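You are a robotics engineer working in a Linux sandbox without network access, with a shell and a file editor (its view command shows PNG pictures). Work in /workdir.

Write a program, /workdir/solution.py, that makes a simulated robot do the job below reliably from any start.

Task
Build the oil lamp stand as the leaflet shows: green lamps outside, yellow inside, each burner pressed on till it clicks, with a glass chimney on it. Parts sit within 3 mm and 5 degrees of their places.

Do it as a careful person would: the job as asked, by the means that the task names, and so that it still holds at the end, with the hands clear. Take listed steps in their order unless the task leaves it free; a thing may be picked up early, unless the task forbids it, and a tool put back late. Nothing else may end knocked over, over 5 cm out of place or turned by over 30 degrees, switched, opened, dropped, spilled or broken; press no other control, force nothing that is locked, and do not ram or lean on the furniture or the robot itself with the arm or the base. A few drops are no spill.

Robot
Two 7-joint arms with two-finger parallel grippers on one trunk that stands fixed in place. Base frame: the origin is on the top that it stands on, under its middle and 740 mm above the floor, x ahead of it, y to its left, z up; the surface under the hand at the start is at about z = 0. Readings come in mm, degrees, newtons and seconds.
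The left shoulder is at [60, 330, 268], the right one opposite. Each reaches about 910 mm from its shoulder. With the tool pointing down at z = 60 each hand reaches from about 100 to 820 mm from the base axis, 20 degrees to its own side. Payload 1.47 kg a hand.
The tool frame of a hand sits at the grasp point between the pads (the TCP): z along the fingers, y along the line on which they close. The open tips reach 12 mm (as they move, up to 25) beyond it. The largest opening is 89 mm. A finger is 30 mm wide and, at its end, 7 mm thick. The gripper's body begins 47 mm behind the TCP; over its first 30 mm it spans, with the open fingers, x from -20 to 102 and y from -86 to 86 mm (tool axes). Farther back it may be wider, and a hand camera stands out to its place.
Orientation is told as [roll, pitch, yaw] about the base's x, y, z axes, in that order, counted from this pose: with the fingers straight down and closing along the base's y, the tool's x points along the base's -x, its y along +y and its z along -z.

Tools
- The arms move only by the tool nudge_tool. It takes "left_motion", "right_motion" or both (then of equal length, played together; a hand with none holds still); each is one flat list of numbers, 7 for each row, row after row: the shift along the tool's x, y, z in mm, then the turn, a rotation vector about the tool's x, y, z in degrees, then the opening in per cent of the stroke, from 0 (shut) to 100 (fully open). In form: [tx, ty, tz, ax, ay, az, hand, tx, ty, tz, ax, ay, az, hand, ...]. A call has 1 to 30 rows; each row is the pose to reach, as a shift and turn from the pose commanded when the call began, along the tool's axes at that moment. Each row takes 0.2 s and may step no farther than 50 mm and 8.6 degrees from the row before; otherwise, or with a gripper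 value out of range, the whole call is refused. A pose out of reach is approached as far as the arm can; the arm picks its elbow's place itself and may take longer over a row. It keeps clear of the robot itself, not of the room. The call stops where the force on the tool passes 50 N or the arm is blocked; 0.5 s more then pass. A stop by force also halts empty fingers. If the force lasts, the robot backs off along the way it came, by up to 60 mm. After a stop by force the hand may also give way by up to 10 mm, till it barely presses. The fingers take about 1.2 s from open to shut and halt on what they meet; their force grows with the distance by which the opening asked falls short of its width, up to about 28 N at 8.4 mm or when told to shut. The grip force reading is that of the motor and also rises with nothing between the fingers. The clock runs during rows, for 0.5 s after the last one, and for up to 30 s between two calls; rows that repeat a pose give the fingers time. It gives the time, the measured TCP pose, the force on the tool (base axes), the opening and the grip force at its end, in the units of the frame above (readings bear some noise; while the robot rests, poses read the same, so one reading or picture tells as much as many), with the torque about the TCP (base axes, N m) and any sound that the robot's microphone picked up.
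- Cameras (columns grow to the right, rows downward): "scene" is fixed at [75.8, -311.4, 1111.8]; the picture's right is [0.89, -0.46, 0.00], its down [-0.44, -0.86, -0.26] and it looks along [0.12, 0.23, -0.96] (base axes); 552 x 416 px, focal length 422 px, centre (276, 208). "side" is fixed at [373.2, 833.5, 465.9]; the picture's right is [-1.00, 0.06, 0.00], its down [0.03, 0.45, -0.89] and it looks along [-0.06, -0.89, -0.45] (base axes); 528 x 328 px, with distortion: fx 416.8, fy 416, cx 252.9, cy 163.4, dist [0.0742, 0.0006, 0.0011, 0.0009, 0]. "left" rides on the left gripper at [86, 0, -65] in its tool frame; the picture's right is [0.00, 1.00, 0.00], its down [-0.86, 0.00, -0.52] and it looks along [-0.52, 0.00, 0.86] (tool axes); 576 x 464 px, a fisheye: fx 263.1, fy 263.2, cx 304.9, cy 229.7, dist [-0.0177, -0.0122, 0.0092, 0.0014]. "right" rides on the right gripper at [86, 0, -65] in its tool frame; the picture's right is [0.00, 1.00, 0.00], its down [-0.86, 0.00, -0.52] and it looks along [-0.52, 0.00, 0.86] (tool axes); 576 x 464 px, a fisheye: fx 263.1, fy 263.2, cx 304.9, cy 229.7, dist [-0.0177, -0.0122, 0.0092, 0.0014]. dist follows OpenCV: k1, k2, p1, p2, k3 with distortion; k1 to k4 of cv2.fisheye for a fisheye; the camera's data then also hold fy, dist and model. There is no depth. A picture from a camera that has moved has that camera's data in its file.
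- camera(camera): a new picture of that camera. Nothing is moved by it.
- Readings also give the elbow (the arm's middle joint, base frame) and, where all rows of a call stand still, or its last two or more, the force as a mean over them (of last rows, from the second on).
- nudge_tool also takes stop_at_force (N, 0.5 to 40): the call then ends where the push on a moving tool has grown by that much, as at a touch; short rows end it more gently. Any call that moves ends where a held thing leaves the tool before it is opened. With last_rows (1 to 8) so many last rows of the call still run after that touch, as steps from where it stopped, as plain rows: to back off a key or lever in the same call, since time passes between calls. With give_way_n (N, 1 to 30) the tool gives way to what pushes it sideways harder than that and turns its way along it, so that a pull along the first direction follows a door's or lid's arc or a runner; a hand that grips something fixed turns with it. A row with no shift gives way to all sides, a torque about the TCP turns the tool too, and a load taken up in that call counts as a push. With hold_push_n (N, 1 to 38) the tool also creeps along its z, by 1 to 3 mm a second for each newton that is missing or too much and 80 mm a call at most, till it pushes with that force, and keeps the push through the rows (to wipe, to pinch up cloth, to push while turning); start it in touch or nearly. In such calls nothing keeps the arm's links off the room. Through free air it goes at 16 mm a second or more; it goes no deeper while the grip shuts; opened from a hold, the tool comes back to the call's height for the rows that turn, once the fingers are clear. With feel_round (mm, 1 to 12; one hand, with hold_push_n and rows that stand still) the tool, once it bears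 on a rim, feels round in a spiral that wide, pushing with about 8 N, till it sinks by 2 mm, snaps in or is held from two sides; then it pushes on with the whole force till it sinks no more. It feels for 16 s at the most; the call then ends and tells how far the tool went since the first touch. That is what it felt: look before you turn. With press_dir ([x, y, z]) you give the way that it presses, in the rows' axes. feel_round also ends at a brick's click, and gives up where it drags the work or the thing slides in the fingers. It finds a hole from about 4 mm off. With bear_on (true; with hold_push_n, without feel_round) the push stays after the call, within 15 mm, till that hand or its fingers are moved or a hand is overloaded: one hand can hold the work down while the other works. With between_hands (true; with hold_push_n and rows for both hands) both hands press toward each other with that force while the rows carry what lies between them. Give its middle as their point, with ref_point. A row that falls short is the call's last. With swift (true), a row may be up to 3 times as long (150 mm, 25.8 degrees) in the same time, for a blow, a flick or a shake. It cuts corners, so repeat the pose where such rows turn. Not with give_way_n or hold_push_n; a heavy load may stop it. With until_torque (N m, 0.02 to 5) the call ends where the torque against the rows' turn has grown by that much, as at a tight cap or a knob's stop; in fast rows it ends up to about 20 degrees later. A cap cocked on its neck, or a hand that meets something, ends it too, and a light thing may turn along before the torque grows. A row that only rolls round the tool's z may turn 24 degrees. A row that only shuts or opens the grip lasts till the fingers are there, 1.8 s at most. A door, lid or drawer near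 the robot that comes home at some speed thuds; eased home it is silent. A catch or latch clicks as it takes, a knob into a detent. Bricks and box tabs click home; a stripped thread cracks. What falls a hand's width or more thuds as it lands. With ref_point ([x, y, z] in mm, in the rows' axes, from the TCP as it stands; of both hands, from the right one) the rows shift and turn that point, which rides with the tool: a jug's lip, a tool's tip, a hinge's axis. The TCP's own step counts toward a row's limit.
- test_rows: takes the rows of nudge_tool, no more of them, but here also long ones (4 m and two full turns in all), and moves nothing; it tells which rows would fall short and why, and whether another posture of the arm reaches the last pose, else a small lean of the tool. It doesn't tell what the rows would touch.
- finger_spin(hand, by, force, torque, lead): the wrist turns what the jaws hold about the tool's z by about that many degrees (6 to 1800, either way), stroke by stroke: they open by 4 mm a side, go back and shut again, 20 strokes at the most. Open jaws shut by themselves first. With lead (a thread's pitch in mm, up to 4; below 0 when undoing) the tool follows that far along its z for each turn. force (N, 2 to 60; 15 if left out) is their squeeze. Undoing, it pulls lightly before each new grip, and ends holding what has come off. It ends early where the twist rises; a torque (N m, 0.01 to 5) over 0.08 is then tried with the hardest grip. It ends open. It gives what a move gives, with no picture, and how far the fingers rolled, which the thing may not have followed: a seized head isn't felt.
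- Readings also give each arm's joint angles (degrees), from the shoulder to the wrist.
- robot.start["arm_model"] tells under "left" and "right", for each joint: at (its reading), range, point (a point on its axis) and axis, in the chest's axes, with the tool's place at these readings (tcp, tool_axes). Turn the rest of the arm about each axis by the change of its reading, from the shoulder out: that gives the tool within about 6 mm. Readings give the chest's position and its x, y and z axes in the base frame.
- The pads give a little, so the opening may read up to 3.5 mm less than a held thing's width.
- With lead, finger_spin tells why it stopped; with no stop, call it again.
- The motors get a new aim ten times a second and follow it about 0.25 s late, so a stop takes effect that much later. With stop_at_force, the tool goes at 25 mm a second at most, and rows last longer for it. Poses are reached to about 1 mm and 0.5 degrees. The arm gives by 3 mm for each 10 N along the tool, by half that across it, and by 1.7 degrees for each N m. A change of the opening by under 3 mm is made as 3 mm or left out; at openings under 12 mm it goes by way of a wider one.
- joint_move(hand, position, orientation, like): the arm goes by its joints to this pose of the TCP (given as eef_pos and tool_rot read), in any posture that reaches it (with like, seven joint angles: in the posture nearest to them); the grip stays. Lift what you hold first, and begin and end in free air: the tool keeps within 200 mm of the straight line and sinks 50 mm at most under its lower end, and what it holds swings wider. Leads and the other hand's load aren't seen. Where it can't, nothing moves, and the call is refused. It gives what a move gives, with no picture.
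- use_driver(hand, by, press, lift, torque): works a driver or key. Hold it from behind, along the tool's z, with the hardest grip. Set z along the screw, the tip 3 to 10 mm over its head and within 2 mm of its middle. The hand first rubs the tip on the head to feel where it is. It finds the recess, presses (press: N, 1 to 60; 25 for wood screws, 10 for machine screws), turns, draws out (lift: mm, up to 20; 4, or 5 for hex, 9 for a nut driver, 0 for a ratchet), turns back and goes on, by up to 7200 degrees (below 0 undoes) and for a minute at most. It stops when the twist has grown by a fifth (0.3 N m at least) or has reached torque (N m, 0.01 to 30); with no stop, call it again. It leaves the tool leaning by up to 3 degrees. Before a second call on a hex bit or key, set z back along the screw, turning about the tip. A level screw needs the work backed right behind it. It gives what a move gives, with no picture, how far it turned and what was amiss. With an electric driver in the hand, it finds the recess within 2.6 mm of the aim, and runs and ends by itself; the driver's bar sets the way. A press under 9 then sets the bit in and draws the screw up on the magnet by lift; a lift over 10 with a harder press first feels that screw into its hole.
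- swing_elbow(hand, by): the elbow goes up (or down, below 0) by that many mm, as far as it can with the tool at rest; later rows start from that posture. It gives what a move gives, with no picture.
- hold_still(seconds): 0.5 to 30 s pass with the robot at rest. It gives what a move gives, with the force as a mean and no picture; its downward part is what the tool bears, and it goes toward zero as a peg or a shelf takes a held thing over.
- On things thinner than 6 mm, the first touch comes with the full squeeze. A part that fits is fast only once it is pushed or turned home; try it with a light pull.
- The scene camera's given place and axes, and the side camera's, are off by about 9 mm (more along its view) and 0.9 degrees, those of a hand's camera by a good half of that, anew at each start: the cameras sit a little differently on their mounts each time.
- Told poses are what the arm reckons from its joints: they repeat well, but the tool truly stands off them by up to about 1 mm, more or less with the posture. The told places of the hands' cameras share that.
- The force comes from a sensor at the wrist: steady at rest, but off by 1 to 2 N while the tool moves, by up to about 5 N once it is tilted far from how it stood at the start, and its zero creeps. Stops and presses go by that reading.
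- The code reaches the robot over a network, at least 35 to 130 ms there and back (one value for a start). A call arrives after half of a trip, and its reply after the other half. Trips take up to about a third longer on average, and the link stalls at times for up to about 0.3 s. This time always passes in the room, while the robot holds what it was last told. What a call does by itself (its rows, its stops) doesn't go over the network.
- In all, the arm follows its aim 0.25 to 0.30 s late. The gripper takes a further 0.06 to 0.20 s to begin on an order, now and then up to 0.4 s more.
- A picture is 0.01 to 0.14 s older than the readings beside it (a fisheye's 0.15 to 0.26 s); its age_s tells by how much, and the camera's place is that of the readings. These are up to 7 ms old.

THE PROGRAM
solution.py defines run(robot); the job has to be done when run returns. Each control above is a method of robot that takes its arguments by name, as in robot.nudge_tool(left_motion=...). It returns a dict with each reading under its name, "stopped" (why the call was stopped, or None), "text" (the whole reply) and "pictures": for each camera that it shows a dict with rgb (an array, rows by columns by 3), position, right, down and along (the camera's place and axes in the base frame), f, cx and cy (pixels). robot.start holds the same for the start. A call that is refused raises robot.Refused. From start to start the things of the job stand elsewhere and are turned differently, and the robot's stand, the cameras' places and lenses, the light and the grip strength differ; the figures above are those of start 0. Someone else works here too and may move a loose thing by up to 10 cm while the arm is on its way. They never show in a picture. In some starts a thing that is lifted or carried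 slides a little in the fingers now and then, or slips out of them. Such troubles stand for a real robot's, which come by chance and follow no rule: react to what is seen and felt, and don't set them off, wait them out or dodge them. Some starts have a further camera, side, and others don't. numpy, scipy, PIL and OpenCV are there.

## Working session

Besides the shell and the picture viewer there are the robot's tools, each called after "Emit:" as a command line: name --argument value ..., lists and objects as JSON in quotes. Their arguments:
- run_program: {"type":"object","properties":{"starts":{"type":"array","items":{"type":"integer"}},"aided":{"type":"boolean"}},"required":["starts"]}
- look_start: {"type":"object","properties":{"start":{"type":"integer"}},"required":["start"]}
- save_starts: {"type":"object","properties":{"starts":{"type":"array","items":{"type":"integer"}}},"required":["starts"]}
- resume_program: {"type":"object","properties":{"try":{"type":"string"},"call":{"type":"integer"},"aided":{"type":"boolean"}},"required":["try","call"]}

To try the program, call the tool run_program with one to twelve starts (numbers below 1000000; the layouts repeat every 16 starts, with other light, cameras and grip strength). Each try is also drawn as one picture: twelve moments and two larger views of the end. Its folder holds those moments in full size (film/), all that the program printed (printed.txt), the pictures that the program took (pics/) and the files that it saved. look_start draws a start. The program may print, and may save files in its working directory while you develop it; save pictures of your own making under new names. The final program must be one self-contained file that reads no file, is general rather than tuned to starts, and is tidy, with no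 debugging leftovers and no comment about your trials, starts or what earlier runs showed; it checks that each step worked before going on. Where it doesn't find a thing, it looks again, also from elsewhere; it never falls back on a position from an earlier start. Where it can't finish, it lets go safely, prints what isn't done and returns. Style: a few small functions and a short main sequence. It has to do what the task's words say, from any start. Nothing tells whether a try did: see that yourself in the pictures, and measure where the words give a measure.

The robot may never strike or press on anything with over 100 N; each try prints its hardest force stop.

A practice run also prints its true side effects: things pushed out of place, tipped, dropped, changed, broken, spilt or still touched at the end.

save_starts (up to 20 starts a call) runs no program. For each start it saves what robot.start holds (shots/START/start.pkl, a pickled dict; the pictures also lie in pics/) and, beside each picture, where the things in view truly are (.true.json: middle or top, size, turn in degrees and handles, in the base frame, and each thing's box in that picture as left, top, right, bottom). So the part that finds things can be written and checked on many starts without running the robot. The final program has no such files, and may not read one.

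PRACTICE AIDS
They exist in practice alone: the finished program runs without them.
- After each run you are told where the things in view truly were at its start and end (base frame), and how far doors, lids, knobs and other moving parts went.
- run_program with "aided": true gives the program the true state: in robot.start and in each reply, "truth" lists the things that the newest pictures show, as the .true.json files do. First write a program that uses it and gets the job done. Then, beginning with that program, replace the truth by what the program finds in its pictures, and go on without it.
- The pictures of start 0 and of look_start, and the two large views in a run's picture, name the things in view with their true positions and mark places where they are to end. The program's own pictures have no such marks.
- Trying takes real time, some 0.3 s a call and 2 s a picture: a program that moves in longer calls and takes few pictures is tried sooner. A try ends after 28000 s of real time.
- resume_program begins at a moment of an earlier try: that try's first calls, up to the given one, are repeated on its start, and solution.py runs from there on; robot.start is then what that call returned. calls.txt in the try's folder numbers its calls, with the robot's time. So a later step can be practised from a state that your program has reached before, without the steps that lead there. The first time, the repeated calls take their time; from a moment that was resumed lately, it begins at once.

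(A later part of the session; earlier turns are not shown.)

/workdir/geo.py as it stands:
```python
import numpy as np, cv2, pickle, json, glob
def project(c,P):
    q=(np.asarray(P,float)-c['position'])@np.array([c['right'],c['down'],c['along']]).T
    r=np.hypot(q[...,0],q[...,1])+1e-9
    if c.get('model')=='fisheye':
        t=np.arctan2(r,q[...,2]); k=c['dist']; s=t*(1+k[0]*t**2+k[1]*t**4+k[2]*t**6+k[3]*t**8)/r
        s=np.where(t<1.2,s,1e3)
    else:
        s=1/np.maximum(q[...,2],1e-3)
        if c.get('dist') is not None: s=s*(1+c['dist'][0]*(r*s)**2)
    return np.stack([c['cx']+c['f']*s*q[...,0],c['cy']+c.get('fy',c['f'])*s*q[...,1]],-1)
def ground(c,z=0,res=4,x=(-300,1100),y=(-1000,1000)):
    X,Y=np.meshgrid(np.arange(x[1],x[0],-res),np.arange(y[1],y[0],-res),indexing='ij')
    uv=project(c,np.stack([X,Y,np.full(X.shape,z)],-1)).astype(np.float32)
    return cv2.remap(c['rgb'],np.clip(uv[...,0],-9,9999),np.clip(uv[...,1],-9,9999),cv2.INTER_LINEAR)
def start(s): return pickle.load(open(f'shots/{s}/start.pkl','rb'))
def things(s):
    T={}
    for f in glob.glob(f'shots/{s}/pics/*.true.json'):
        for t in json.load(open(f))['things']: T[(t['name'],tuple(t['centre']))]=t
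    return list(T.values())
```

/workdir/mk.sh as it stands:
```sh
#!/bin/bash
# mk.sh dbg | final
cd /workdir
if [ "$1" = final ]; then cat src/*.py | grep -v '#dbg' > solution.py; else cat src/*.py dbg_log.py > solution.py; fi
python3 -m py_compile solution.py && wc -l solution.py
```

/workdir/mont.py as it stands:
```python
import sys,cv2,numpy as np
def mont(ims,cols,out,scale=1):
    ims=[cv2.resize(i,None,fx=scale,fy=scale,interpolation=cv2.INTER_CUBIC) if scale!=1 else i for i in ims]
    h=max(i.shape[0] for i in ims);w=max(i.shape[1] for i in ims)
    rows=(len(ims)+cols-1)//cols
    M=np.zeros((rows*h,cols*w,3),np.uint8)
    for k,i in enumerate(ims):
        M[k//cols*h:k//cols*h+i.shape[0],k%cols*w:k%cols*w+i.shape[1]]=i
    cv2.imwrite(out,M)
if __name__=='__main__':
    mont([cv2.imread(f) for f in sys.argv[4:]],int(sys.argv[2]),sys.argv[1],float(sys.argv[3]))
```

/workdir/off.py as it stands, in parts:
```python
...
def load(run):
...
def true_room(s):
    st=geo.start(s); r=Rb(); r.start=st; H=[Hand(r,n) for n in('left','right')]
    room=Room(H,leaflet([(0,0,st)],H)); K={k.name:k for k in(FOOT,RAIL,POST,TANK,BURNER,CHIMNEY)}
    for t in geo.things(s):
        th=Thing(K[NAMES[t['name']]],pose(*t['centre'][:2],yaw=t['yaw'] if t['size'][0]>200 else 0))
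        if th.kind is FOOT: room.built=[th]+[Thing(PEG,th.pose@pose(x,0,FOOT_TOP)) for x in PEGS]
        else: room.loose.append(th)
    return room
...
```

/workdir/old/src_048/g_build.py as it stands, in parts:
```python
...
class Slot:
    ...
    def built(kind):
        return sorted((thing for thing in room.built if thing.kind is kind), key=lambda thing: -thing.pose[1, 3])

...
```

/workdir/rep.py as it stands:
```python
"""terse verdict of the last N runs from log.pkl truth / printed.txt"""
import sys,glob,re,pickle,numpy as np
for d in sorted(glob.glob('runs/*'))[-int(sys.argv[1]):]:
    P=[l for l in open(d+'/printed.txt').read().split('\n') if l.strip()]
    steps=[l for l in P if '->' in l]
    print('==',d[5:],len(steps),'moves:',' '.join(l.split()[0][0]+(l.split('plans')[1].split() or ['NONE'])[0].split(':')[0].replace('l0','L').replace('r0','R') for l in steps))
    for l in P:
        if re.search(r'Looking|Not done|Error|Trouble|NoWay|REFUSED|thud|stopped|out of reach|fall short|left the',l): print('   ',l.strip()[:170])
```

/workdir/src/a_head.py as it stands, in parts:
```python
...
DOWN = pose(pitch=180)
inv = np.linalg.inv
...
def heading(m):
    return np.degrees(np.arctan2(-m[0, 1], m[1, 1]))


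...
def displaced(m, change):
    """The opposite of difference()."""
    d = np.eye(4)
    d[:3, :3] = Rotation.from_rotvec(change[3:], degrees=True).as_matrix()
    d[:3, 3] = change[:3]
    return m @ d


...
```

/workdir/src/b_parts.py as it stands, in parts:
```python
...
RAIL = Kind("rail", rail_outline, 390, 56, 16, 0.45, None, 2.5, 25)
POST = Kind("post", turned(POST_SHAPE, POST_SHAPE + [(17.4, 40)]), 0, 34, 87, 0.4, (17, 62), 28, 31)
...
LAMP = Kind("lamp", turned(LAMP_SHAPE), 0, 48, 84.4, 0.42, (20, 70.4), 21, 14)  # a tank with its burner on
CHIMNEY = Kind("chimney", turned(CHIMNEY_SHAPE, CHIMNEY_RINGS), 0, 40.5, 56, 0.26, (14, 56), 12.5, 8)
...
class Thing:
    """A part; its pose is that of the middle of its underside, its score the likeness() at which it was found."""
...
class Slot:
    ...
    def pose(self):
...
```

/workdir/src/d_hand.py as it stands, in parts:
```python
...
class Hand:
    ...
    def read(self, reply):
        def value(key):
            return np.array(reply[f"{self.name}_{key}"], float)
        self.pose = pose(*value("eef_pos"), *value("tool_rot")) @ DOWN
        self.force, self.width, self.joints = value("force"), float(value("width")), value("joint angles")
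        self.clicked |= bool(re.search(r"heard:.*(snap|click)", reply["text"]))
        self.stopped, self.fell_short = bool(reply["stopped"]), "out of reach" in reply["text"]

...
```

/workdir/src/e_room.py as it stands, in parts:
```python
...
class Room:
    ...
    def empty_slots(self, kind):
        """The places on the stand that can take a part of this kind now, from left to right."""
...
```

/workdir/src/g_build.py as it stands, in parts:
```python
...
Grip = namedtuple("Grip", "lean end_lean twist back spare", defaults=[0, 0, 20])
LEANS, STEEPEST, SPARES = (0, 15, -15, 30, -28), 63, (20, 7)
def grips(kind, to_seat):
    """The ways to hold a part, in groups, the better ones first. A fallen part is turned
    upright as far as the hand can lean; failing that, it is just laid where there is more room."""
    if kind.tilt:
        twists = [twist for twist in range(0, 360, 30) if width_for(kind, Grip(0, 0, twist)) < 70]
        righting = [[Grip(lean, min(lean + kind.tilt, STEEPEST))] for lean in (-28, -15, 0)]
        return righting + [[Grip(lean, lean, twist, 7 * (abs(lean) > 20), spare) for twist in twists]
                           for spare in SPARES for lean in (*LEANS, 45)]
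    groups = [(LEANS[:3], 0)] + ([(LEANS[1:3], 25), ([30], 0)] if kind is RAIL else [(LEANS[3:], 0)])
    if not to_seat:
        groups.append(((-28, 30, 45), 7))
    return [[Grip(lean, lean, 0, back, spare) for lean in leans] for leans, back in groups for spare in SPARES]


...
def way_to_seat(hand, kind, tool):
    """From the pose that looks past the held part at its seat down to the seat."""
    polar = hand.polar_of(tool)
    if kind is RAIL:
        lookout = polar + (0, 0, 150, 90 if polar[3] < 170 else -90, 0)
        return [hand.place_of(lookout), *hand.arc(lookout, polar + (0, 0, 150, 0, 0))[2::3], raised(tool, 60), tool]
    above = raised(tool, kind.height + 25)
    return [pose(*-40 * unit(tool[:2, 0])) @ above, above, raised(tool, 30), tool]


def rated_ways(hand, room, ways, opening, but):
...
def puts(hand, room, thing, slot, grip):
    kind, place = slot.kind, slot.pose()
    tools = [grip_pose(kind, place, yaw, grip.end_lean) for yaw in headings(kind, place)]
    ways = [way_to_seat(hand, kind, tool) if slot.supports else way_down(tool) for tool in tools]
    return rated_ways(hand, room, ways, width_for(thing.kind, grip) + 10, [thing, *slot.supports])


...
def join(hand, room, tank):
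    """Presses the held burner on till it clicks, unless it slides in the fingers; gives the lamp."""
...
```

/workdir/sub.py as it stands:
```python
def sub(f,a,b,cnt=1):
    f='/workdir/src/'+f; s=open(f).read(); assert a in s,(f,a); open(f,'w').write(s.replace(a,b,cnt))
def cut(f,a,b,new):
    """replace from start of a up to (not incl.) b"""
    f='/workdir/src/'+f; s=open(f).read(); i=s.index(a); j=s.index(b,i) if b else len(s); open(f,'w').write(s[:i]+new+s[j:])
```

```bash
cd /workdir && cat > t68.py <<'E'
from off import *
for s in range(16):
    room=true_room(s); room.loose=[]
    for kind in (POST,RAIL,LAMP):
        room.built+=[Thing(kind,sl.pose(),None,sl.supports) for sl in room.empty_slots(kind)]
    out=[]
    for sl in room.empty_slots(CHIMNEY):
        t=Thing(CHIMNEY,pose())
        out.append(' '.join(h.name[0]+':'+','.join(str(l) for l in LEANS if puts(h,room,t,sl,Grip(l,l))) for h in room.hands))
        room.built.append(Thing(CHIMNEY,sl.pose(),None,sl.supports))
    print(s,' | '.join(o.replace('0,15,-15,30,-28','all') for o in out),flush=True)
E
python3 t68.py
```

```text
0 l:all r:all | l:all r:all | l:all r:all | l:15,-15,30,-28 r:all
1 l:all r:all | l:all r:all | l:all r:all | l:all r:all
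2 l:all r:all | l:all r:all | l:all r:all | l:all r:all
3 l:all r:all | l:all r:all | l:15,30,-28 r:all | l: r:all
4 l:all r:all | l:all r:all | l:all r:all | l:all r:all
5 l:all r:all | l:all r:all | l:all r:all | l:all r:all
6 l:all r:all | l:all r:all | l:all r:all | l:all r:all
7 l:all r:all | l:all r:all | l:all r:all | l:all r:all
8 l:all r:all | l:all r:all | l:all r:all | l:all r:all
9 l:all r:all | l:all r:all | l:all r:all | l:all r:all
10 l:all r:15,30,-28 | l:all r:all | l:all r:all | l:all r:all
11 l:all r:30 | l:all r:15,-15,30,-28 | l:all r:all | l:all r:all
12 l:all r:all | l:all r:all | l:all r:all | l:15,-15,30,-28 r:all
13 l:all r:all | l:all r:all | l:all r:all | l:all r:all
14 l:all r:all | l:all r:all | l:all r:all | l:all r:all
15 l:all r: | l:all r:15,30,-28 | l:all r:all | l:all r:all
```

```bash
cd /workdir && python3 - <<'E'
from sub import *
sub('g_build.py','''    groups = [(LEANS[:3], 0)] + ([(LEANS[1:3], 25), ([30], 0)] if kind is RAIL else [(LEANS[3:], 0)])
    if not to_seat:
        groups.append(((-28, 30, 45), 7))
''','''    if kind is RAIL:
        groups = [(LEANS[:3], 0), (LEANS[1:3], 25), ([30], 0)]
    elif kind is CHIMNEY and to_seat:
        groups = [(LEANS[:2], 0)]  # leaning the other way, the camera looks too flatly to line it up
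    else:
        groups = [(LEANS[:3], 0), (LEANS[3:], 0)] + ([] if to_seat else [((-28, 30, 45), 7)])
''')
E
(python3 t42.py "range(0,16)" > /tmp/p1.txt 2>&1 &) ; cat > t69.py <<'E'
from off import *
R=[]
for d in sorted(glob.glob('runs/068*')+glob.glob('runs/069*')):
    P=open(d+'/printed.txt').read()
    M=re.findall(r'line .*\n(?:.*\n)*?    touch \[([^\]]*)\].*\[(\d+) t',P)
    if not M: continue
    L=pickle.load(open(d+'/log.pkl','rb'))
    for t,n in M:
        n=int(n); t=np.array(t.split(),float); name='left' if 'left_motion' in L[n][1] else 'right'
        def P_(i):
            while name+'_eef_pos' not in L[i][2]: i-=1
            r=L[i][2]; return pose(*r[name+'_eef_pos'],*r[name+'_tool_rot'])@DOWN
        end=P_(n); goal=end@inv(displaced(np.eye(4),t)); T=pose(yaw=-heading(end))[:3,:3]
        tip=np.array([0,0,27.,1])
        R.append(np.r_[(T@((P_(n-1)-goal)@tip)[:3])[:2],(T@((end-goal)@tip)[:3]),round(np.degrees(np.arcsin(end[2,0])))])
    del L
R=np.array(R); print(R.round(1)); print(R.mean(0).round(2),R.std(0).round(2)); print(np.corrcoef(R[:,:4].T).round(2))
E
python3 t69.py
```

```text
[[ -0.1   0.   -0.7  -0.3   0.    0. ]
 [ -0.1   0.4  -0.2   0.1  -0.4   0. ]
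 [  0.5  -0.3   0.2   0.    0.1  15. ]
 [  0.4  -0.1   0.1   0.5  -0.2   0. ]
 [ -0.9   0.2  -0.3  -0.1   0.2   0. ]
 [  0.1  -0.3   0.2   0.2   0.    0. ]
 [  0.5   0.6   0.   -0.1   0.1 -15. ]
 [  0.1   0.7  -0.4   0.2  -0.2   0. ]
 [ -0.5   0.1   0.4  -0.2   0.4 -15. ]
 [  0.1   0.8   0.3  -0.1   0.5   0. ]
 [ -0.6  -0.    0.    0.1  -0.3   0. ]
 [  0.2   0.1  -0.1  -0.6  -0.2   0. ]
 [ -0.3  -0.9  -0.   -0.5  -0.2   0. ]
 [  0.2  -0.7   0.1  -0.5   0.5   0. ]
 [ -0.5  -0.1  -0.5  -0.4   0.2 -15. ]
 [  0.1   0.3   0.2  -0.    0.2   0. ]
 [ -0.8   0.3   0.2   0.3  -0.5   0. ]
 [ -0.3  -0.1   0.1  -0.3   0.    0. ]
 [ -0.5   0.1   0.2  -0.1  -0.6   0. ]
 [ -0.1   0.4   0.3   0.3   0.2   0. ]
 [  0.2   0.4  -0.6  -0.2  -0.3   0. ]
 [  0.7  -0.3  -0.6  -0.1   0.7   0. ]
 [  0.5   0.5   0.6   0.2  -0.7   0. ]
 [ -0.3   0.6  -0.2   0.    0.2   0. ]
 [  0.4  -0.4  -0.1   0.1  -0.6   0. ]
 [ -0.1   0.2   0.1  -0.1  -0.4   0. ]
 [ -0.   -0.4   0.    0.3   0.2   0. ]
 [ -0.3  -0.3  -0.    0.   -0.1 -28. ]]
[-0.04  0.07 -0.03 -0.05 -0.05 -2.07] [0.4  0.41 0.31 0.27 0.35 7.47]
[[ 1.   -0.06 -0.02  0.09]
 [-0.06  1.    0.08  0.25]
 [-0.02  0.08  1.    0.26]
 [ 0.09  0.25  0.26  1.  ]]
```

```bash
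cd /workdir && sleep 280; cat /tmp/p1.txt
```

```text
0 ok 15 cr-28!
1 ok 16 
2 ok 16 cr-15!
3 ok 16 
4 ok 16 
5 ok 16 
6 ok 19 
7 ok 17 
8 ok 18 cl-15!
9 ok 17 
10 ok 16 
11 ok 16 
12 ok 17 
13 ok 16 
14 ok 18 
15 ok 15 
```

```bash
cd /workdir && ./mk.sh dbg && (nohup python3 t42.py "range(16,80)" > /tmp/p2.txt 2>&1 &); nproc
```

```text
1368 solution.py
2
```

Emit:
run_program --starts '[144,146,136,133,134,135]'

```text
start 144: the program ran to its end; ended at 1417 s after 979 calls; force stops 0; side effects: none; picture: runs/072_start144/film.png
truly, at the start (base frame, mm): stand foot middle [448.0, -87.0, 30.0], turned -68.0 degrees; bamboo post middle [349.0, 397.0, 44.0], turned 100.0 degrees; bamboo post middle [279.0, -325.0, 44.0], turned -121.0 degrees; bamboo rail middle [277.0, 26.0, 8.0], turned -91.0 degrees; lamp tank middle [151.0, -477.0, 29.0], turned 70.0 degrees; lamp chimney middle [255.0, -426.0, 28.0], turned -115.0 degrees; lamp tank middle [145.0, 249.0, 29.0], turned -102.0 degrees; lamp chimney middle [507.0, 205.0, 28.0], turned 27.0 degrees; lamp tank middle [431.0, -421.0, 29.0], turned 63.0 degrees; lamp chimney middle [119.0, 109.0, 28.0], turned -103.0 degrees; lamp tank middle [201.0, 378.0, 29.0], turned -53.0 degrees; lamp chimney middle [155.0, -369.0, 28.0], turned 138.0 degrees; wick burner middle [412.0, 226.0, 17.0], turned -140.0 degrees; wick burner middle [246.0, -217.0, 17.0], turned 60.0 degrees; wick burner middle [314.0, 280.0, 17.0], turned 124.0 degrees; wick burner middle [298.0, -549.0, 17.0], turned 24.0 degrees
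truly, at the end (base frame, mm): stand foot middle [448.0, -87.0, 30.0], turned -68.0 degrees; bamboo post middle [384.0, 73.0, 72.0], turned 55.0 degrees; bamboo post middle [513.0, -247.0, 72.0], turned -119.0 degrees; bamboo rail middle [448.0, -86.0, 98.0], turned -68.0 degrees; lamp tank middle [492.0, -195.0, 121.0], turned 104.0 degrees; lamp chimney middle [463.0, -122.0, 181.0], turned -39.0 degrees; lamp tank middle [433.0, -50.0, 121.0], turned -147.0 degrees; lamp chimney middle [405.0, 21.0, 181.0], turned 26.0 degrees; lamp tank middle [463.0, -122.0, 121.0], turned 108.0 degrees; lamp chimney middle [433.0, -51.0, 181.0], turned -16.0 degrees; lamp tank middle [405.0, 22.0, 121.0], turned -157.0 degrees; lamp chimney middle [491.0, -195.0, 181.0], turned -124.0 degrees; wick burner middle [433.0, -50.0, 160.0], turned -154.0 degrees; wick burner middle [463.0, -122.0, 160.0], turned 150.0 degrees; wick burner middle [405.0, 22.0, 160.0], turned 31.0 degrees; wick burner middle [492.0, -195.0, 160.0], turned -72.0 degrees

start 146: the program ran to its end; ended at 1301 s after 895 calls; force stops 0; side effects: none; picture: runs/072_start146/film.png
truly, at the start (base frame, mm): stand foot middle [431.0, 32.0, 30.0], turned -84.0 degrees; bamboo post middle [547.0, 433.0, 44.0], turned -10.0 degrees; bamboo post middle [279.0, -121.0, 44.0], turned -63.0 degrees; bamboo rail middle [294.0, 127.0, 8.0], turned -91.0 degrees; lamp tank middle [514.0, -316.0, 29.0], turned -111.0 degrees; lamp chimney middle [494.0, -221.0, 28.0], turned -84.0 degrees; lamp tank middle [470.0, 293.0, 29.0], turned 141.0 degrees; lamp chimney middle [211.0, 380.0, 28.0], turned 91.0 degrees; lamp tank middle [176.0, -24.0, 29.0], turned -24.0 degrees; lamp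 chimney middle [122.0, 170.0, 28.0], turned -67.0 degrees; lamp tank middle [389.0, 600.0, 29.0], turned 157.0 degrees; lamp chimney middle [86.0, -224.0, 28.0], turned 108.0 degrees; wick burner middle [474.0, 489.0, 17.0], turned -154.0 degrees; wick burner middle [175.0, -404.0, 17.0], turned -90.0 degrees; wick burner middle [345.0, 441.0, 17.0], turned -158.0 degrees; wick burner middle [99.0, -121.0, 17.0], turned 43.0 degrees
truly, at the end (base frame, mm): stand foot middle [431.0, 32.0, 30.0], turned -84.0 degrees; bamboo post middle [413.0, 204.0, 72.0], turned -41.0 degrees; bamboo post middle [449.0, -139.0, 72.0], turned -77.0 degrees; bamboo rail middle [431.0, 33.0, 98.0], turned -84.0 degrees; lamp tank middle [442.0, -83.0, 121.0], turned -96.0 degrees; lamp chimney middle [434.0, -5.0, 181.0], turned 80.0 degrees; lamp tank middle [426.0, 72.0, 121.0], turned -8.0 degrees; lamp chimney middle [418.0, 150.0, 181.0], turned 123.0 degrees; lamp tank middle [435.0, -5.0, 121.0], turned -38.0 degrees; lamp chimney middle [426.0, 72.0, 181.0], turned 39.0 degrees; lamp tank middle [418.0, 150.0, 121.0], turned 98.0 degrees; lamp chimney middle [443.0, -82.0, 181.0], turned 140.0 degrees; wick burner middle [418.0, 150.0, 160.0], turned 165.0 degrees; wick burner middle [442.0, -83.0, 160.0], turned 121.0 degrees; wick burner middle [426.0, 72.0, 160.0], turned 156.0 degrees; wick burner middle [435.0, -5.0, 160.0], turned 146.0 degrees

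start 136: the program ran to its end; ended at 1246 s after 867 calls; force stops 0; side effects: none; picture: runs/072_start136/film.png
truly, at the start (base frame, mm): stand foot middle [354.0, 9.0, 30.0], turned -86.0 degrees; bamboo post middle [477.0, 221.0, 44.0], turned 175.0 degrees; bamboo post middle [502.0, -52.0, 44.0], turned 72.0 degrees; bamboo rail middle [201.0, 13.0, 8.0], turned 90.0 degrees; lamp tank middle [282.0, -268.0, 29.0], turned 174.0 degrees; lamp chimney middle [361.0, -271.0, 28.0], turned 149.0 degrees; lamp tank middle [346.0, 511.0, 29.0], turned 86.0 degrees; lamp chimney middle [567.0, 268.0, 28.0], turned 127.0 degrees; lamp tank middle [500.0, -153.0, 29.0], turned 164.0 degrees; lamp chimney middle [155.0, 263.0, 28.0], turned 83.0 degrees; lamp tank middle [257.0, 297.0, 29.0], turned 61.0 degrees; lamp chimney middle [505.0, -225.0, 28.0], turned 63.0 degrees; wick burner middle [431.0, 368.0, 17.0], turned 63.0 degrees; wick burner middle [313.0, -377.0, 17.0], turned 150.0 degrees; wick burner middle [251.0, 416.0, 17.0], turned -96.0 degrees; wick burner middle [537.0, -374.0, 17.0], turned -101.0 degrees
truly, at the end (base frame, mm): stand foot middle [354.0, 9.0, 30.0], turned -86.0 degrees; bamboo post middle [344.0, 181.0, 72.0], turned 175.0 degrees; bamboo post middle [365.0, -162.0, 72.0], turned 71.0 degrees; bamboo rail middle [355.0, 10.0, 98.0], turned 94.0 degrees; lamp tank middle [362.0, -106.0, 121.0], turned -110.0 degrees; lamp chimney middle [358.0, -28.0, 181.0], turned -32.0 degrees; lamp tank middle [352.0, 48.0, 121.0], turned 11.0 degrees; lamp chimney middle [347.0, 127.0, 181.0], turned 97.0 degrees; lamp tank middle [358.0, -28.0, 121.0], turned 180.0 degrees; lamp chimney middle [362.0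, -106.0, 181.0], turned -52.0 degrees; lamp tank middle [347.0, 127.0, 121.0], turned 77.0 degrees; lamp chimney middle [353.0, 49.0, 181.0], turned 77.0 degrees; wick burner middle [352.0, 48.0, 160.0], turned 33.0 degrees; wick burner middle [362.0, -106.0, 160.0], turned -89.0 degrees; wick burner middle [347.0, 127.0, 160.0], turned -141.0 degrees; wick burner middle [358.0, -28.0, 160.0], turned 5.0 degrees

start 133: the program ran to its end; ended at 1369 s after 944 calls; force stops 0; side effects: none; picture: runs/072_start133/film.png
truly, at the start (base frame, mm): stand foot middle [396.0, -57.0, 30.0], turned -92.0 degrees; bamboo post middle [109.0, 243.0, 44.0], turned -53.0 degrees; bamboo post middle [511.0, -159.0, 44.0], turned 75.0 degrees; bamboo rail middle [178.0, -15.0, 8.0], turned -101.0 degrees; lamp tank middle [419.0, -500.0, 29.0], turned 19.0 degrees; lamp chimney middle [252.0, -506.0, 28.0], turned 89.0 degrees; lamp tank middle [371.0, 479.0, 29.0], turned -100.0 degrees; lamp chimney middle [526.0, -41.0, 28.0], turned -143.0 degrees; lamp tank middle [175.0, -274.0, 29.0], turned -6.0 degrees; lamp chimney middle [191.0, 301.0, 28.0], turned 92.0 degrees; lamp tank middle [484.0, 429.0, 29.0], turned 65.0 degrees; lamp chimney middle [407.0, -375.0, 28.0], turned -152.0 degrees; wick burner middle [474.0, 279.0, 17.0], turned -33.0 degrees; wick burner middle [565.0, -434.0, 17.0], turned -159.0 degrees; wick burner middle [256.0, 386.0, 17.0], turned -156.0 degrees; wick burner middle [502.0, -247.0, 17.0], turned -165.0 degrees
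truly, at the end (base frame, mm): stand foot middle [397.0, -57.0, 30.0], turned -92.0 degrees; bamboo post middle [403.0, 115.0, 72.0], turned -94.0 degrees; bamboo post middle [390.0, -229.0, 72.0], turned 75.0 degrees; bamboo rail middle [396.0, -56.0, 98.0], turned -92.0 degrees; lamp tank middle [392.0, -173.0, 121.0], turned 63.0 degrees; lamp chimney middle [392.0, -174.0, 181.0], turned 149.0 degrees; lamp tank middle [398.0, -17.0, 121.0], turned -161.0 degrees; lamp chimney middle [399.0, -17.0, 181.0], turned -144.0 degrees; lamp tank middle [395.0, -95.0, 121.0], turned -20.0 degrees; lamp chimney middle [401.0, 60.0, 181.0], turned 121.0 degrees; lamp tank middle [401.0, 61.0, 121.0], turned 34.0 degrees; lamp chimney middle [395.0, -95.0, 181.0], turned -108.0 degrees; wick burner middle [398.0, -17.0, 160.0], turned -61.0 degrees; wick burner middle [392.0, -173.0, 160.0], turned -24.0 degrees; wick burner middle [401.0, 61.0, 160.0], turned -167.0 degrees; wick burner middle [395.0, -95.0, 160.0], turned 29.0 degrees

start 134: the program ran to its end; ended at 1226 s after 858 calls; force stops 0; side effects: none; picture: runs/072_start134/film.png
truly, at the start (base frame, mm): stand foot middle [327.0, -17.0, 30.0], turned 90.0 degrees; bamboo post middle [476.0, 151.0, 44.0], turned 173.0 degrees; bamboo post middle [440.0, -458.0, 44.0], turned 175.0 degrees; bamboo rail middle [205.0, 2.0, 8.0], turned -91.0 degrees; lamp tank middle [121.0, -76.0, 29.0], turned 16.0 degrees; lamp chimney middle [190.0, -250.0, 28.0], turned -44.0 degrees; lamp tank middle [79.0, 68.0, 29.0], turned 162.0 degrees; lamp chimney middle [566.0, 321.0, 28.0], turned -71.0 degrees; lamp tank middle [457.0, -125.0, 29.0], turned 174.0 degrees; lamp chimney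 middle [349.0, 334.0, 28.0], turned -139.0 degrees; lamp tank middle [-10.0, 213.0, 29.0], turned -130.0 degrees; lamp chimney middle [341.0, -330.0, 28.0], turned -158.0 degrees; wick burner middle [469.0, 15.0, 17.0], turned -62.0 degrees; wick burner middle [470.0, -280.0, 17.0], turned 86.0 degrees; wick burner middle [270.0, 355.0, 17.0], turned -158.0 degrees; wick burner middle [294.0, -488.0, 17.0], turned 106.0 degrees
truly, at the end (base frame, mm): stand foot middle [327.0, -17.0, 30.0], turned 90.0 degrees; bamboo post middle [327.0, 155.0, 72.0], turned 157.0 degrees; bamboo post middle [327.0, -190.0, 72.0], turned -125.0 degrees; bamboo rail middle [328.0, -17.0, 98.0], turned -90.0 degrees; lamp tank middle [327.0, -135.0, 121.0], turned 122.0 degrees; lamp chimney middle [327.0, -56.0, 181.0], turned -121.0 degrees; lamp tank middle [328.0, 22.0, 121.0], turned -138.0 degrees; lamp chimney middle [328.0, 22.0, 181.0], turned -115.0 degrees; lamp tank middle [327.0, -57.0, 121.0], turned -110.0 degrees; lamp chimney middle [326.0, 99.0, 181.0], turned -170.0 degrees; lamp tank middle [327.0, 100.0, 121.0], turned -102.0 degrees; lamp chimney middle [327.0, -135.0, 181.0], turned -111.0 degrees; wick burner middle [328.0, 22.0, 160.0], turned -45.0 degrees; wick burner middle [327.0, -57.0, 160.0], turned -170.0 degrees; wick burner middle [327.0, 100.0, 160.0], turned 137.0 degrees; wick burner middle [327.0, -135.0, 160.0], turned -103.0 degrees

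start 135: the program ran to its end; ended at 1266 s after 873 calls; force stops 0; side effects: none; picture: runs/072_start135/film.png
truly, at the start (base frame, mm): stand foot middle [368.0, -123.0, 30.0], turned -92.0 degrees; bamboo post middle [407.0, 264.0, 44.0], turned 65.0 degrees; bamboo post middle [486.0, -169.0, 44.0], turned -140.0 degrees; bamboo rail middle [202.0, -104.0, 8.0], turned 76.0 degrees; lamp tank middle [285.0, -443.0, 29.0], turned 69.0 degrees; lamp chimney middle [226.0, -369.0, 28.0], turned 84.0 degrees; lamp tank middle [231.0, 335.0, 29.0], turned 137.0 degrees; lamp chimney middle [326.0, 212.0, 28.0], turned 43.0 degrees; lamp tank middle [622.0, -431.0, 29.0], turned -56.0 degrees; lamp chimney middle [494.0, 143.0, 28.0], turned 155.0 degrees; lamp tank middle [497.0, 299.0, 29.0], turned 59.0 degrees; lamp chimney middle [294.0, -531.0, 28.0], turned -10.0 degrees; wick burner middle [88.0, 123.0, 17.0], turned 179.0 degrees; wick burner middle [479.0, -639.0, 17.0], turned 1.0 degrees; wick burner middle [184.0, 165.0, 17.0], turned -166.0 degrees; wick burner middle [490.0, -446.0, 17.0], turned 164.0 degrees
truly, at the end (base frame, mm): stand foot middle [368.0, -123.0, 30.0], turned -92.0 degrees; bamboo post middle [372.0, 49.0, 72.0], turned 81.0 degrees; bamboo post middle [362.0, -295.0, 72.0], turned -154.0 degrees; bamboo rail middle [367.0, -123.0, 98.0], turned 88.0 degrees; lamp tank middle [364.0, -239.0, 121.0], turned 78.0 degrees; lamp chimney middle [366.0, -162.0, 181.0], turned 54.0 degrees; lamp tank middle [369.0, -83.0, 121.0], turned 42.0 degrees; lamp chimney middle [370.0, -6.0, 181.0], turned 14.0 degrees; lamp tank middle [366.0, -162.0, 121.0], turned -101.0 degrees; lamp chimney middle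 [369.0, -84.0, 181.0], turned 141.0 degrees; lamp tank middle [371.0, -6.0, 121.0], turned 44.0 degrees; lamp chimney middle [364.0, -240.0, 181.0], turned 53.0 degrees; wick burner middle [369.0, -83.0, 160.0], turned -121.0 degrees; wick burner middle [364.0, -239.0, 160.0], turned -119.0 degrees; wick burner middle [371.0, -6.0, 160.0], turned 135.0 degrees; wick burner middle [366.0, -162.0, 160.0], turned -90.0 degrees
```

```bash
cd /workdir; python3 rep.py 6 | cut -c1-260; grep -c ok /tmp/p2.txt; grep FAIL /tmp/p2.txt | cut -c1-300; grep -h "^    line" runs/072*/printed.txt | tr -s ' ' | tr '\n' ';'; df -h /workdir | tail -1
```

```text
== 072_start133 24 moves: pl-28 pR rR tL tL tr-15 tR tR tL bL lL tL bL lL tL bR lL tL bR lL cl15 cR cR cR
    Looking again: the tank is not in the right hand.
    [629] nudge_tool ['stopped in row 4 (right hand): the held thing left the tool; the commanded pose is now the measured one']
    [748] left hand would fall short: row 4 (row 4: joint 4, 7 at its end (1 is at the shoulder); short by 11.0 mm and 0.0 degrees; another posture of the arm reaches the las
== 072_start134 23 moves: pL pR rR tl-15 tR tR tR tL bL lL tL bL lL tL bR lL tL bR lL cL cL cr15 cR
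    [232] nudge_tool ['right hand out of reach, approached as far as the arm can: row 3 (row 3: the arm would meet the other arm; short by 17.0 mm and 0.0 degrees)']
    [462] nudge_tool ['stopped in row 3 (right hand): the held thing left the tool; the commanded pose is now the measured one']
== 072_start135 23 moves: pL pR rR tL tl-15 tR tR tR bL lR tL bL lL tL bR lL tR bR lR cL cL cr15 cR
    [643] nudge_tool ['stopped in row 3 (left hand): the held thing left the tool; the commanded pose is now the measured one']
== 072_start136 24 moves: pL pR rL tL tL tR tR tL bL lL tL bL lL tL bR lL tL bR lL cL cR cR cl-15 cR
== 072_start144 25 moves: pL pR pR rR tl-15 tl-15 tR tr15 tR bL lR tL bL lL tL bR lL tR bR lR cL cL cR cr-28 cR
    [154] nudge_tool ['stopped in row 5 (right hand): the held thing left the tool; the commanded pose is now the measured one']
    Looking again: the right hand was held up on its way.
    [638] nudge_tool ['stopped in row 7 (left hand): the held thing left the tool; the commanded pose is now the measured one']
    [858] nudge_tool ["right hand out of reach, approached as far as the arm can: row 1 (row 1: the arm would meet the robot's body; short by 13.0 mm and 0.0 degrees)"]
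== 072_start146 24 moves: pL pR rL tL tL tR tR tL bL lL tL bL lL tL bR lL tL br-15 lL cl15 cl15 cR cr-15 cR
    [376] nudge_tool ['stopped in row 3 (left hand): the held thing left the tool; the commanded pose is now the measured one']
    [556] nudge_tool ['stopped in row 3 (left hand): the held thing left the tool; the commanded pose is now the measured one']
64
 line -0.1 0.69 [-0.9 -0.8]; line -0.6 0.78 [0.4 0.3]; line -0.3 0.8 [0.1 0.4]; line 0.0 0.73 [-0.1 -0.1]; line 0.3 0.8 [0.1 0.1]; line -0.3 0.75 [0.4 0.5]; line -0.6 0.68 [-0.8 1.4]; line -0.4 0.8 [-0.2 0.4]; line 0.0 0.81 [ 0.2 -0.6]; line -0.6 0.78 [ 0.3 -0.7]; line -0.2 0.62 [-2.4 -0.2]; line -0.6 0.72 [ 0. -0.1]; line -0.4 0.7 [-0. -0.]; line -0.2 0.75 [0.5 0.1]; line -0.3 0.72 [0.7 0.4]; line 0.1 0.68 [0.4 0.4]; line 0.6 0.74 [-0.2 0.3]; line 0.1 0.76 [0.7 0.2]; line 0.3 0.78 [ 0.7 -0. ]; line 0.0 0.81 [-0.3 0.1]; line -0.5 0.65 [-1.2 -0.9]; line -0.7 0.64 [-1. -1.]; line -0.4 0.69 [ 0.4 -0.6]; line 0.0 0.74 [0.2 0.1];/dev/vda        252G   14G   68G  17% /
```

```bash
cd /workdir && ./mk.sh final; awk 'length>120{print FILENAME": "FNR": "length}' solution.py; sed -n '/planning a move/,/^def width_for/p' solution.py; grep -n "#" solution.py | grep -v -- "-----" | cut -c1-170; md5sum solution.py
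```

```text
1309 solution.py
# ---------------------------------------------------------------- planning a move

# lean, end_lean: of the hand when it takes a part and when it sets it down; twist: its heading on a fallen part;
# back: how far leaning fingers stay short of the part's middle, where there is no room beyond it;
# spare: by how much the fingers open wider than the part.
Grip = namedtuple("Grip", "lean end_lean twist back spare", defaults=[0, 0, 20])
LEANS, STEEPEST, SPARES = (0, 15, -15, 30, -28), 63, (20, 7)


def grips(kind, to_seat):
    """The ways to hold a part, in groups, the better ones first. A fallen part is turned
    upright as far as the hand can lean; failing that, it is just laid where there is more room."""
    if kind.tilt:
        twists = [twist for twist in range(0, 360, 30) if width_for(kind, Grip(0, 0, twist)) < 70]
        righting = [[Grip(lean, min(lean + kind.tilt, STEEPEST))] for lean in (-28, -15, 0)]
        return righting + [[Grip(lean, lean, twist, 7 * (abs(lean) > 20), spare) for twist in twists]
                           for spare in SPARES for lean in (*LEANS, 45)]
    if kind is RAIL:
        groups = [(LEANS[:3], 0), (LEANS[1:3], 25), ([30], 0)]
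    elif kind is CHIMNEY and to_seat:
        groups = [(LEANS[:2], 0)]  # leaning the other way, the camera looks too flatly to line it up
    else:
        groups = [(LEANS[:3], 0), (LEANS[3:], 0)] + ([] if to_seat else [((-28, 30, 45), 7)])
    return [[Grip(lean, lean, 0, back, spare) for lean in leans] for leans, back in groups for spare in SPARES]


def width_for(kind, grip):
169:# faintest: the least likeness() that counts as seeing it; rim: radius and height of its most telling circle;
170:# tips: how high the finger tips stay above its underside; depth: how far it sinks onto its seat;
171:# tilt, upright: for a part that has fallen over, by how much, and its kind when it stands.
181:LAMP = Kind("lamp", turned(LAMP_SHAPE), 0, 48, 84.4, 0.42, (20, 70.4), 21, 14)  # a tank with its burner on
183:CHIMNEY_EDGE = CHIMNEY._replace(outline=turned([(16.8, 0), (16.8, 2)], [(16.8, 0)]))  # its lower edge alone
200:# How far a part may be off where it is expected, along and about its own axes.
203:# An upright box with rounded corners, from the table up to its top.
911:# lean, end_lean: of the hand when it takes a part and when it sets it down; twist: its heading on a fallen part;
912:# back: how far leaning fingers stay short of the part's middle, where there is no room beyond it;
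913:# spare: by how much the fingers open wider than the part.
929:        groups = [(LEANS[:2], 0)]  # leaning the other way, the camera looks too flatly to line it up
685faaf80cf5abf23f6bb387866d463f  solution.py
```

Emit:
run_program --starts '[138,139,140,141,142,143]'

```text
start 138: the program ran to its end; ended at 1384 s after 956 calls; force stops 0; side effects: none; picture: runs/073_start138/film.png
truly, at the start (base frame, mm): stand foot middle [417.0, 165.0, 30.0], turned -99.0 degrees; bamboo post middle [368.0, 450.0, 44.0], turned 29.0 degrees; bamboo post middle [537.0, 101.0, 44.0], turned 179.0 degrees; bamboo rail middle [266.0, 78.0, 8.0], turned -89.0 degrees; lamp tank middle [178.0, -93.0, 29.0], turned 150.0 degrees; lamp chimney middle [234.0, -234.0, 28.0], turned -74.0 degrees; lamp tank middle [194.0, 295.0, 29.0], turned -85.0 degrees; lamp chimney middle [575.0, 396.0, 28.0], turned -111.0 degrees; lamp tank middle [354.0, -265.0, 29.0], turned -142.0 degrees; lamp chimney middle [478.0, 472.0, 28.0], turned 32.0 degrees; lamp tank middle [193.0, 113.0, 29.0], turned 179.0 degrees; lamp chimney middle [300.0, -385.0, 28.0], turned -169.0 degrees; wick burner middle [202.0, 556.0, 17.0], turned -83.0 degrees; wick burner middle [511.0, -103.0, 17.0], turned -159.0 degrees; wick burner middle [205.0, 411.0, 17.0], turned 101.0 degrees; wick burner middle [370.0, -358.0, 17.0], turned 17.0 degrees
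truly, at the end (base frame, mm): stand foot middle [417.0, 165.0, 30.0], turned -99.0 degrees; bamboo post middle [445.0, 336.0, 72.0], turned 0.0 degrees; bamboo post middle [389.0, -4.0, 72.0], turned -135.0 degrees; bamboo rail middle [417.0, 166.0, 98.0], turned -100.0 degrees; lamp tank middle [397.0, 50.0, 121.0], turned 146.0 degrees; lamp chimney middle [411.0, 128.0, 181.0], turned -75.0 degrees; lamp tank middle [423.0, 205.0, 121.0], turned -160.0 degrees; lamp chimney middle [423.0, 205.0, 181.0], turned -112.0 degrees; lamp tank middle [411.0, 127.0, 121.0], turned -133.0 degrees; lamp chimney middle [436.0, 282.0, 181.0], turned 1.0 degrees; lamp tank middle [436.0, 282.0, 121.0], turned -166.0 degrees; lamp chimney middle [397.0, 50.0, 181.0], turned -124.0 degrees; wick burner middle [436.0, 282.0, 160.0], turned -180.0 degrees; wick burner middle [411.0, 127.0, 160.0], turned -92.0 degrees; wick burner middle [423.0, 205.0, 160.0], turned 12.0 degrees; wick burner middle [397.0, 50.0, 160.0], turned 103.0 degrees
Looking again: the left hand was held up on its way.
The stand is built.

start 139: the program ran to its end; ended at 1117 s after 813 calls; force stops 0; side effects: none; picture: runs/073_start139/film.png
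truly, at the start (base frame, mm): stand foot middle [394.0, 216.0, 30.0], turned 90.0 degrees; bamboo post middle [346.0, 629.0, 44.0], turned 7.0 degrees; bamboo post middle [538.0, 85.0, 44.0], turned -111.0 degrees; bamboo rail middle [271.0, 170.0, 8.0], turned -90.0 degrees; lamp tank middle [116.0, -122.0, 29.0], turned 153.0 degrees; lamp chimney middle [280.0, -253.0, 28.0], turned -63.0 degrees; lamp tank middle [251.0, 422.0, 29.0], turned 164.0 degrees; lamp chimney middle [367.0, 705.0, 28.0], turned -88.0 degrees; lamp tank middle [508.0, 232.0, 29.0], turned -81.0 degrees; lamp chimney middle [486.0, 563.0, 28.0], turned 105.0 degrees; lamp tank middle [172.0, 418.0, 29.0], turned 113.0 degrees; lamp chimney middle [148.0, 190.0, 28.0], turned 54.0 degrees; wick burner middle [396.0, 487.0, 17.0], turned 23.0 degrees; wick burner middle [142.0, 81.0, 17.0], turned -14.0 degrees; wick burner middle [136.0, 565.0, 17.0], turned 45.0 degrees; wick burner middle [349.0, -94.0, 17.0], turned 2.0 degrees
truly, at the end (base frame, mm): stand foot middle [394.0, 216.0, 30.0], turned 90.0 degrees; bamboo post middle [394.0, 388.0, 72.0], turned 36.0 degrees; bamboo post middle [393.0, 44.0, 72.0], turned -66.0 degrees; bamboo rail middle [394.0, 217.0, 98.0], turned -90.0 degrees; lamp tank middle [393.0, 99.0, 121.0], turned 78.0 degrees; lamp chimney middle [394.0, 99.0, 181.0], turned -47.0 degrees; lamp tank middle [394.0, 255.0, 121.0], turned 134.0 degrees; lamp chimney middle [395.0, 333.0, 181.0], turned -147.0 degrees; lamp tank middle [393.0, 178.0, 121.0], turned -144.0 degrees; lamp chimney middle [394.0, 255.0, 181.0], turned 59.0 degrees; lamp tank middle [395.0, 334.0, 121.0], turned 8.0 degrees; lamp chimney middle [393.0, 178.0, 181.0], turned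 160.0 degrees; wick burner middle [394.0, 255.0, 160.0], turned -142.0 degrees; wick burner middle [393.0, 178.0, 160.0], turned -1.0 degrees; wick burner middle [395.0, 334.0, 160.0], turned -44.0 degrees; wick burner middle [393.0, 99.0, 160.0], turned 76.0 degrees
The stand is built.

start 140: the program ran to its end; ended at 1221 s after 849 calls; force stops 0; side effects: none; picture: runs/073_start140/film.png
truly, at the start (base frame, mm): stand foot middle [494.0, -75.0, 30.0], turned -98.0 degrees; bamboo post middle [216.0, 369.0, 44.0], turned -115.0 degrees; bamboo post middle [183.0, -243.0, 44.0], turned -89.0 degrees; bamboo rail middle [261.0, -57.0, 8.0], turned -95.0 degrees; lamp tank middle [222.0, -511.0, 29.0], turned -160.0 degrees; lamp chimney middle [547.0, -506.0, 28.0], turned 146.0 degrees; lamp tank middle [477.0, 242.0, 29.0], turned 66.0 degrees; lamp chimney middle [472.0, 443.0, 28.0], turned -86.0 degrees; lamp tank middle [362.0, -103.0, 29.0], turned 135.0 degrees; lamp chimney middle [279.0, 436.0, 28.0], turned -149.0 degrees; lamp tank middle [283.0, 224.0, 29.0], turned 108.0 degrees; lamp chimney middle [206.0, -369.0, 28.0], turned 25.0 degrees; wick burner middle [164.0, 100.0, 17.0], turned -85.0 degrees; wick burner middle [166.0, -108.0, 17.0], turned -137.0 degrees; wick burner middle [311.0, 331.0, 17.0], turned 162.0 degrees; wick burner middle [564.0, -367.0, 17.0], turned 58.0 degrees
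truly, at the end (base frame, mm): stand foot middle [494.0, -75.0, 30.0], turned -98.0 degrees; bamboo post middle [516.0, 95.0, 72.0], turned 125.0 degrees; bamboo rail middle [494.0, -75.0, 98.0], turned -97.0 degrees; lamp tank middle [479.0, -191.0, 121.0], turned -115.0 degrees; lamp chimney middle [479.0, -191.0, 181.0], turned -167.0 degrees; lamp tank middle [499.0, -36.0, 121.0], turned 64.0 degrees; lamp chimney middle [509.0, 41.0, 181.0], turned -132.0 degrees; lamp tank middle [488.0, -113.0, 121.0], turned 106.0 degrees; lamp chimney middle [499.0, -37.0, 181.0], turned 150.0 degrees; lamp tank middle [509.0, 42.0, 121.0], turned 93.0 degrees; lamp chimney middle [488.0, -113.0, 181.0], turned -6.0 degrees; wick burner middle [499.0, -36.0, 160.0], turned -68.0 degrees; wick burner middle [488.0, -113.0, 160.0], turned -90.0 degrees; wick burner middle [509.0, 42.0, 160.0], turned 129.0 degrees; wick burner middle [479.0, -191.0, 160.0], turned -122.0 degrees
The stand is built.

start 141: the program ran to its end; ended at 1529 s after 1066 calls; force stops 0; side effects: none; picture: runs/073_start141/film.png
truly, at the start (base frame, mm): stand foot middle [503.0, 41.0, 30.0], turned 88.0 degrees; bamboo post middle [387.0, 169.0, 44.0], turned 68.0 degrees; bamboo post middle [389.0, -206.0, 44.0], turned -154.0 degrees; bamboo rail middle [278.0, 56.0, 8.0], turned 93.0 degrees; lamp tank middle [401.0, -3.0, 29.0], turned 105.0 degrees; lamp chimney middle [431.0, -272.0, 28.0], turned -98.0 degrees; lamp tank middle [472.0, 333.0, 29.0], turned -51.0 degrees; lamp chimney middle [603.0, 324.0, 28.0], turned -91.0 degrees; lamp tank middle [285.0, -262.0, 29.0], turned -141.0 degrees; lamp chimney middle [190.0, 444.0, 28.0], turned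 -179.0 degrees; lamp tank middle [300.0, 299.0, 29.0], turned -93.0 degrees; lamp chimney middle [58.0, -138.0, 28.0], turned -16.0 degrees; wick burner middle [319.0, 553.0, 17.0], turned 88.0 degrees; wick burner middle [186.0, -245.0, 17.0], turned 65.0 degrees; wick burner middle [178.0, 317.0, 17.0], turned 83.0 degrees; wick burner middle [393.0, -365.0, 17.0], turned 26.0 degrees
truly, at the end (base frame, mm): stand foot middle [503.0, 41.0, 30.0], turned 88.0 degrees; bamboo post middle [509.0, 212.0, 72.0], turned 68.0 degrees; bamboo post middle [496.0, -132.0, 72.0], turned -169.0 degrees; bamboo rail middle [503.0, 41.0, 98.0], turned 88.0 degrees; lamp tank middle [499.0, -75.0, 121.0], turned 15.0 degrees; lamp chimney middle [500.0, -74.0, 181.0], turned -99.0 degrees; lamp tank middle [505.0, 81.0, 121.0], turned -18.0 degrees; lamp chimney middle [505.0, 81.0, 181.0], turned 60.0 degrees; lamp tank middle [502.0, 3.0, 121.0], turned -130.0 degrees; lamp chimney middle [508.0, 158.0, 181.0], turned -179.0 degrees; lamp tank middle [507.0, 158.0, 121.0], turned -108.0 degrees; lamp chimney middle [501.0, 3.0, 181.0], turned -75.0 degrees; wick burner middle [507.0, 158.0, 160.0], turned 26.0 degrees; wick burner middle [502.0, 3.0, 160.0], turned -157.0 degrees; wick burner middle [505.0, 81.0, 160.0], turned -11.0 degrees; wick burner middle [499.0, -75.0, 160.0], turned 142.0 degrees
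Looking again: the left hand was held up on its way.
Looking again: no lamp stands ready for its place.
The stand is built.

start 142: the program ran to its end; ended at 1459 s after 976 calls; force stops 0; side effects: none; picture: runs/073_start142/film.png
truly, at the start (base frame, mm): stand foot middle [406.0, -84.0, 30.0], turned -88.0 degrees; bamboo post middle [510.0, 0.0, 44.0], turned 156.0 degrees; bamboo post middle [528.0, -149.0, 44.0], turned 13.0 degrees; bamboo rail middle [284.0, 2.0, 8.0], turned -87.0 degrees; lamp tank middle [137.0, -81.0, 29.0], turned 4.0 degrees; lamp chimney middle [374.0, -580.0, 28.0], turned 52.0 degrees; lamp tank middle [141.0, 75.0, 29.0], turned 4.0 degrees; lamp chimney middle [234.0, 447.0, 28.0], turned 158.0 degrees; lamp tank middle [446.0, -429.0, 29.0], turned 77.0 degrees; lamp chimney middle [442.0, 428.0, 28.0], turned -8.0 degrees; lamp tank middle [477.0, 216.0, 29.0], turned -60.0 degrees; lamp chimney middle [223.0, -320.0, 28.0], turned -59.0 degrees; wick burner middle [179.0, -10.0, 17.0], turned 91.0 degrees; wick burner middle [530.0, -70.0, 17.0], turned 150.0 degrees; wick burner middle [123.0, 166.0, 17.0], turned 177.0 degrees; wick burner middle [534.0, -295.0, 17.0], turned -66.0 degrees
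truly, at the end (base frame, mm): stand foot middle [406.0, -84.0, 30.0], turned -88.0 degrees; bamboo post middle [399.0, 88.0, 72.0], turned 156.0 degrees; bamboo post middle [413.0, -257.0, 72.0], turned -1.0 degrees; bamboo rail middle [406.0, -84.0, 98.0], turned -88.0 degrees; lamp tank middle [410.0, -201.0, 121.0], turned 9.0 degrees; lamp chimney middle [410.0, -201.0, 181.0], turned 113.0 degrees; lamp tank middle [405.0, -45.0, 121.0], turned 3.0 degrees; lamp chimney middle [401.0, 33.0, 181.0], turned 82.0 degrees; lamp tank middle [408.0, -123.0, 121.0], turned 122.0 degrees; lamp chimney middle [405.0, -46.0, 181.0], turned -53.0 degrees; lamp tank middle [401.0, 34.0, 121.0], turned -59.0 degrees; lamp chimney middle [408.0, -123.0, 181.0], turned -99.0 degrees; wick burner middle [405.0, -45.0, 160.0], turned 120.0 degrees; wick burner middle [408.0, -123.0, 160.0], turned -74.0 degrees; wick burner middle [401.0, 34.0, 160.0], turned 173.0 degrees; wick burner middle [410.0, -201.0, 160.0], turned -161.0 degrees
Looking again: the right hand was held up on its way.
The stand is built.

start 143: the program ran to its end; ended at 1170 s after 856 calls; force stops 0; side effects: none; picture: runs/073_start143/film.png
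truly, at the start (base frame, mm): stand foot middle [388.0, 259.0, 30.0], turned -89.0 degrees; bamboo post middle [106.0, 234.0, 44.0], turned 53.0 degrees; bamboo post middle [438.0, -9.0, 44.0], turned 52.0 degrees; bamboo rail middle [265.0, 223.0, 8.0], turned -86.0 degrees; lamp tank middle [346.0, -244.0, 29.0], turned -138.0 degrees; lamp chimney middle [259.0, -188.0, 28.0], turned -5.0 degrees; lamp tank middle [156.0, 538.0, 29.0], turned -146.0 degrees; lamp chimney middle [392.0, 672.0, 28.0], turned -142.0 degrees; lamp tank middle [296.0, -53.0, 29.0], turned -180.0 degrees; lamp chimney middle [487.0, 350.0, 28.0], turned -3.0 degrees; lamp tank middle [106.0, 653.0, 29.0], turned -125.0 degrees; lamp chimney middle [151.0, 136.0, 28.0], turned -55.0 degrees; wick burner middle [333.0, 518.0, 17.0], turned -11.0 degrees; wick burner middle [500.0, 76.0, 17.0], turned -26.0 degrees; wick burner middle [312.0, 735.0, 17.0], turned 111.0 degrees; wick burner middle [178.0, -43.0, 17.0], turned -38.0 degrees
truly, at the end (base frame, mm): stand foot middle [388.0, 259.0, 30.0], turned -89.0 degrees; bamboo post middle [385.0, 431.0, 72.0], turned 52.0 degrees; bamboo post middle [391.0, 87.0, 72.0], turned 53.0 degrees; bamboo rail middle [388.0, 260.0, 98.0], turned -89.0 degrees; lamp tank middle [391.0, 142.0, 121.0], turned -153.0 degrees; lamp chimney middle [391.0, 142.0, 181.0], turned -4.0 degrees; lamp tank middle [387.0, 299.0, 121.0], turned 140.0 degrees; lamp chimney middle [384.0, 378.0, 181.0], turned 174.0 degrees; lamp tank middle [389.0, 221.0, 121.0], turned -134.0 degrees; lamp chimney middle [387.0, 299.0, 181.0], turned -63.0 degrees; lamp tank middle [384.0, 377.0, 121.0], turned 124.0 degrees; lamp chimney middle [389.0, 220.0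, 181.0], turned -11.0 degrees; wick burner middle [387.0, 299.0, 160.0], turned 155.0 degrees; wick burner middle [389.0, 221.0, 160.0], turned -86.0 degrees; wick burner middle [384.0, 377.0, 160.0], turned 36.0 degrees; wick burner middle [391.0, 142.0, 160.0], turned -9.0 degrees
The stand is built.
```

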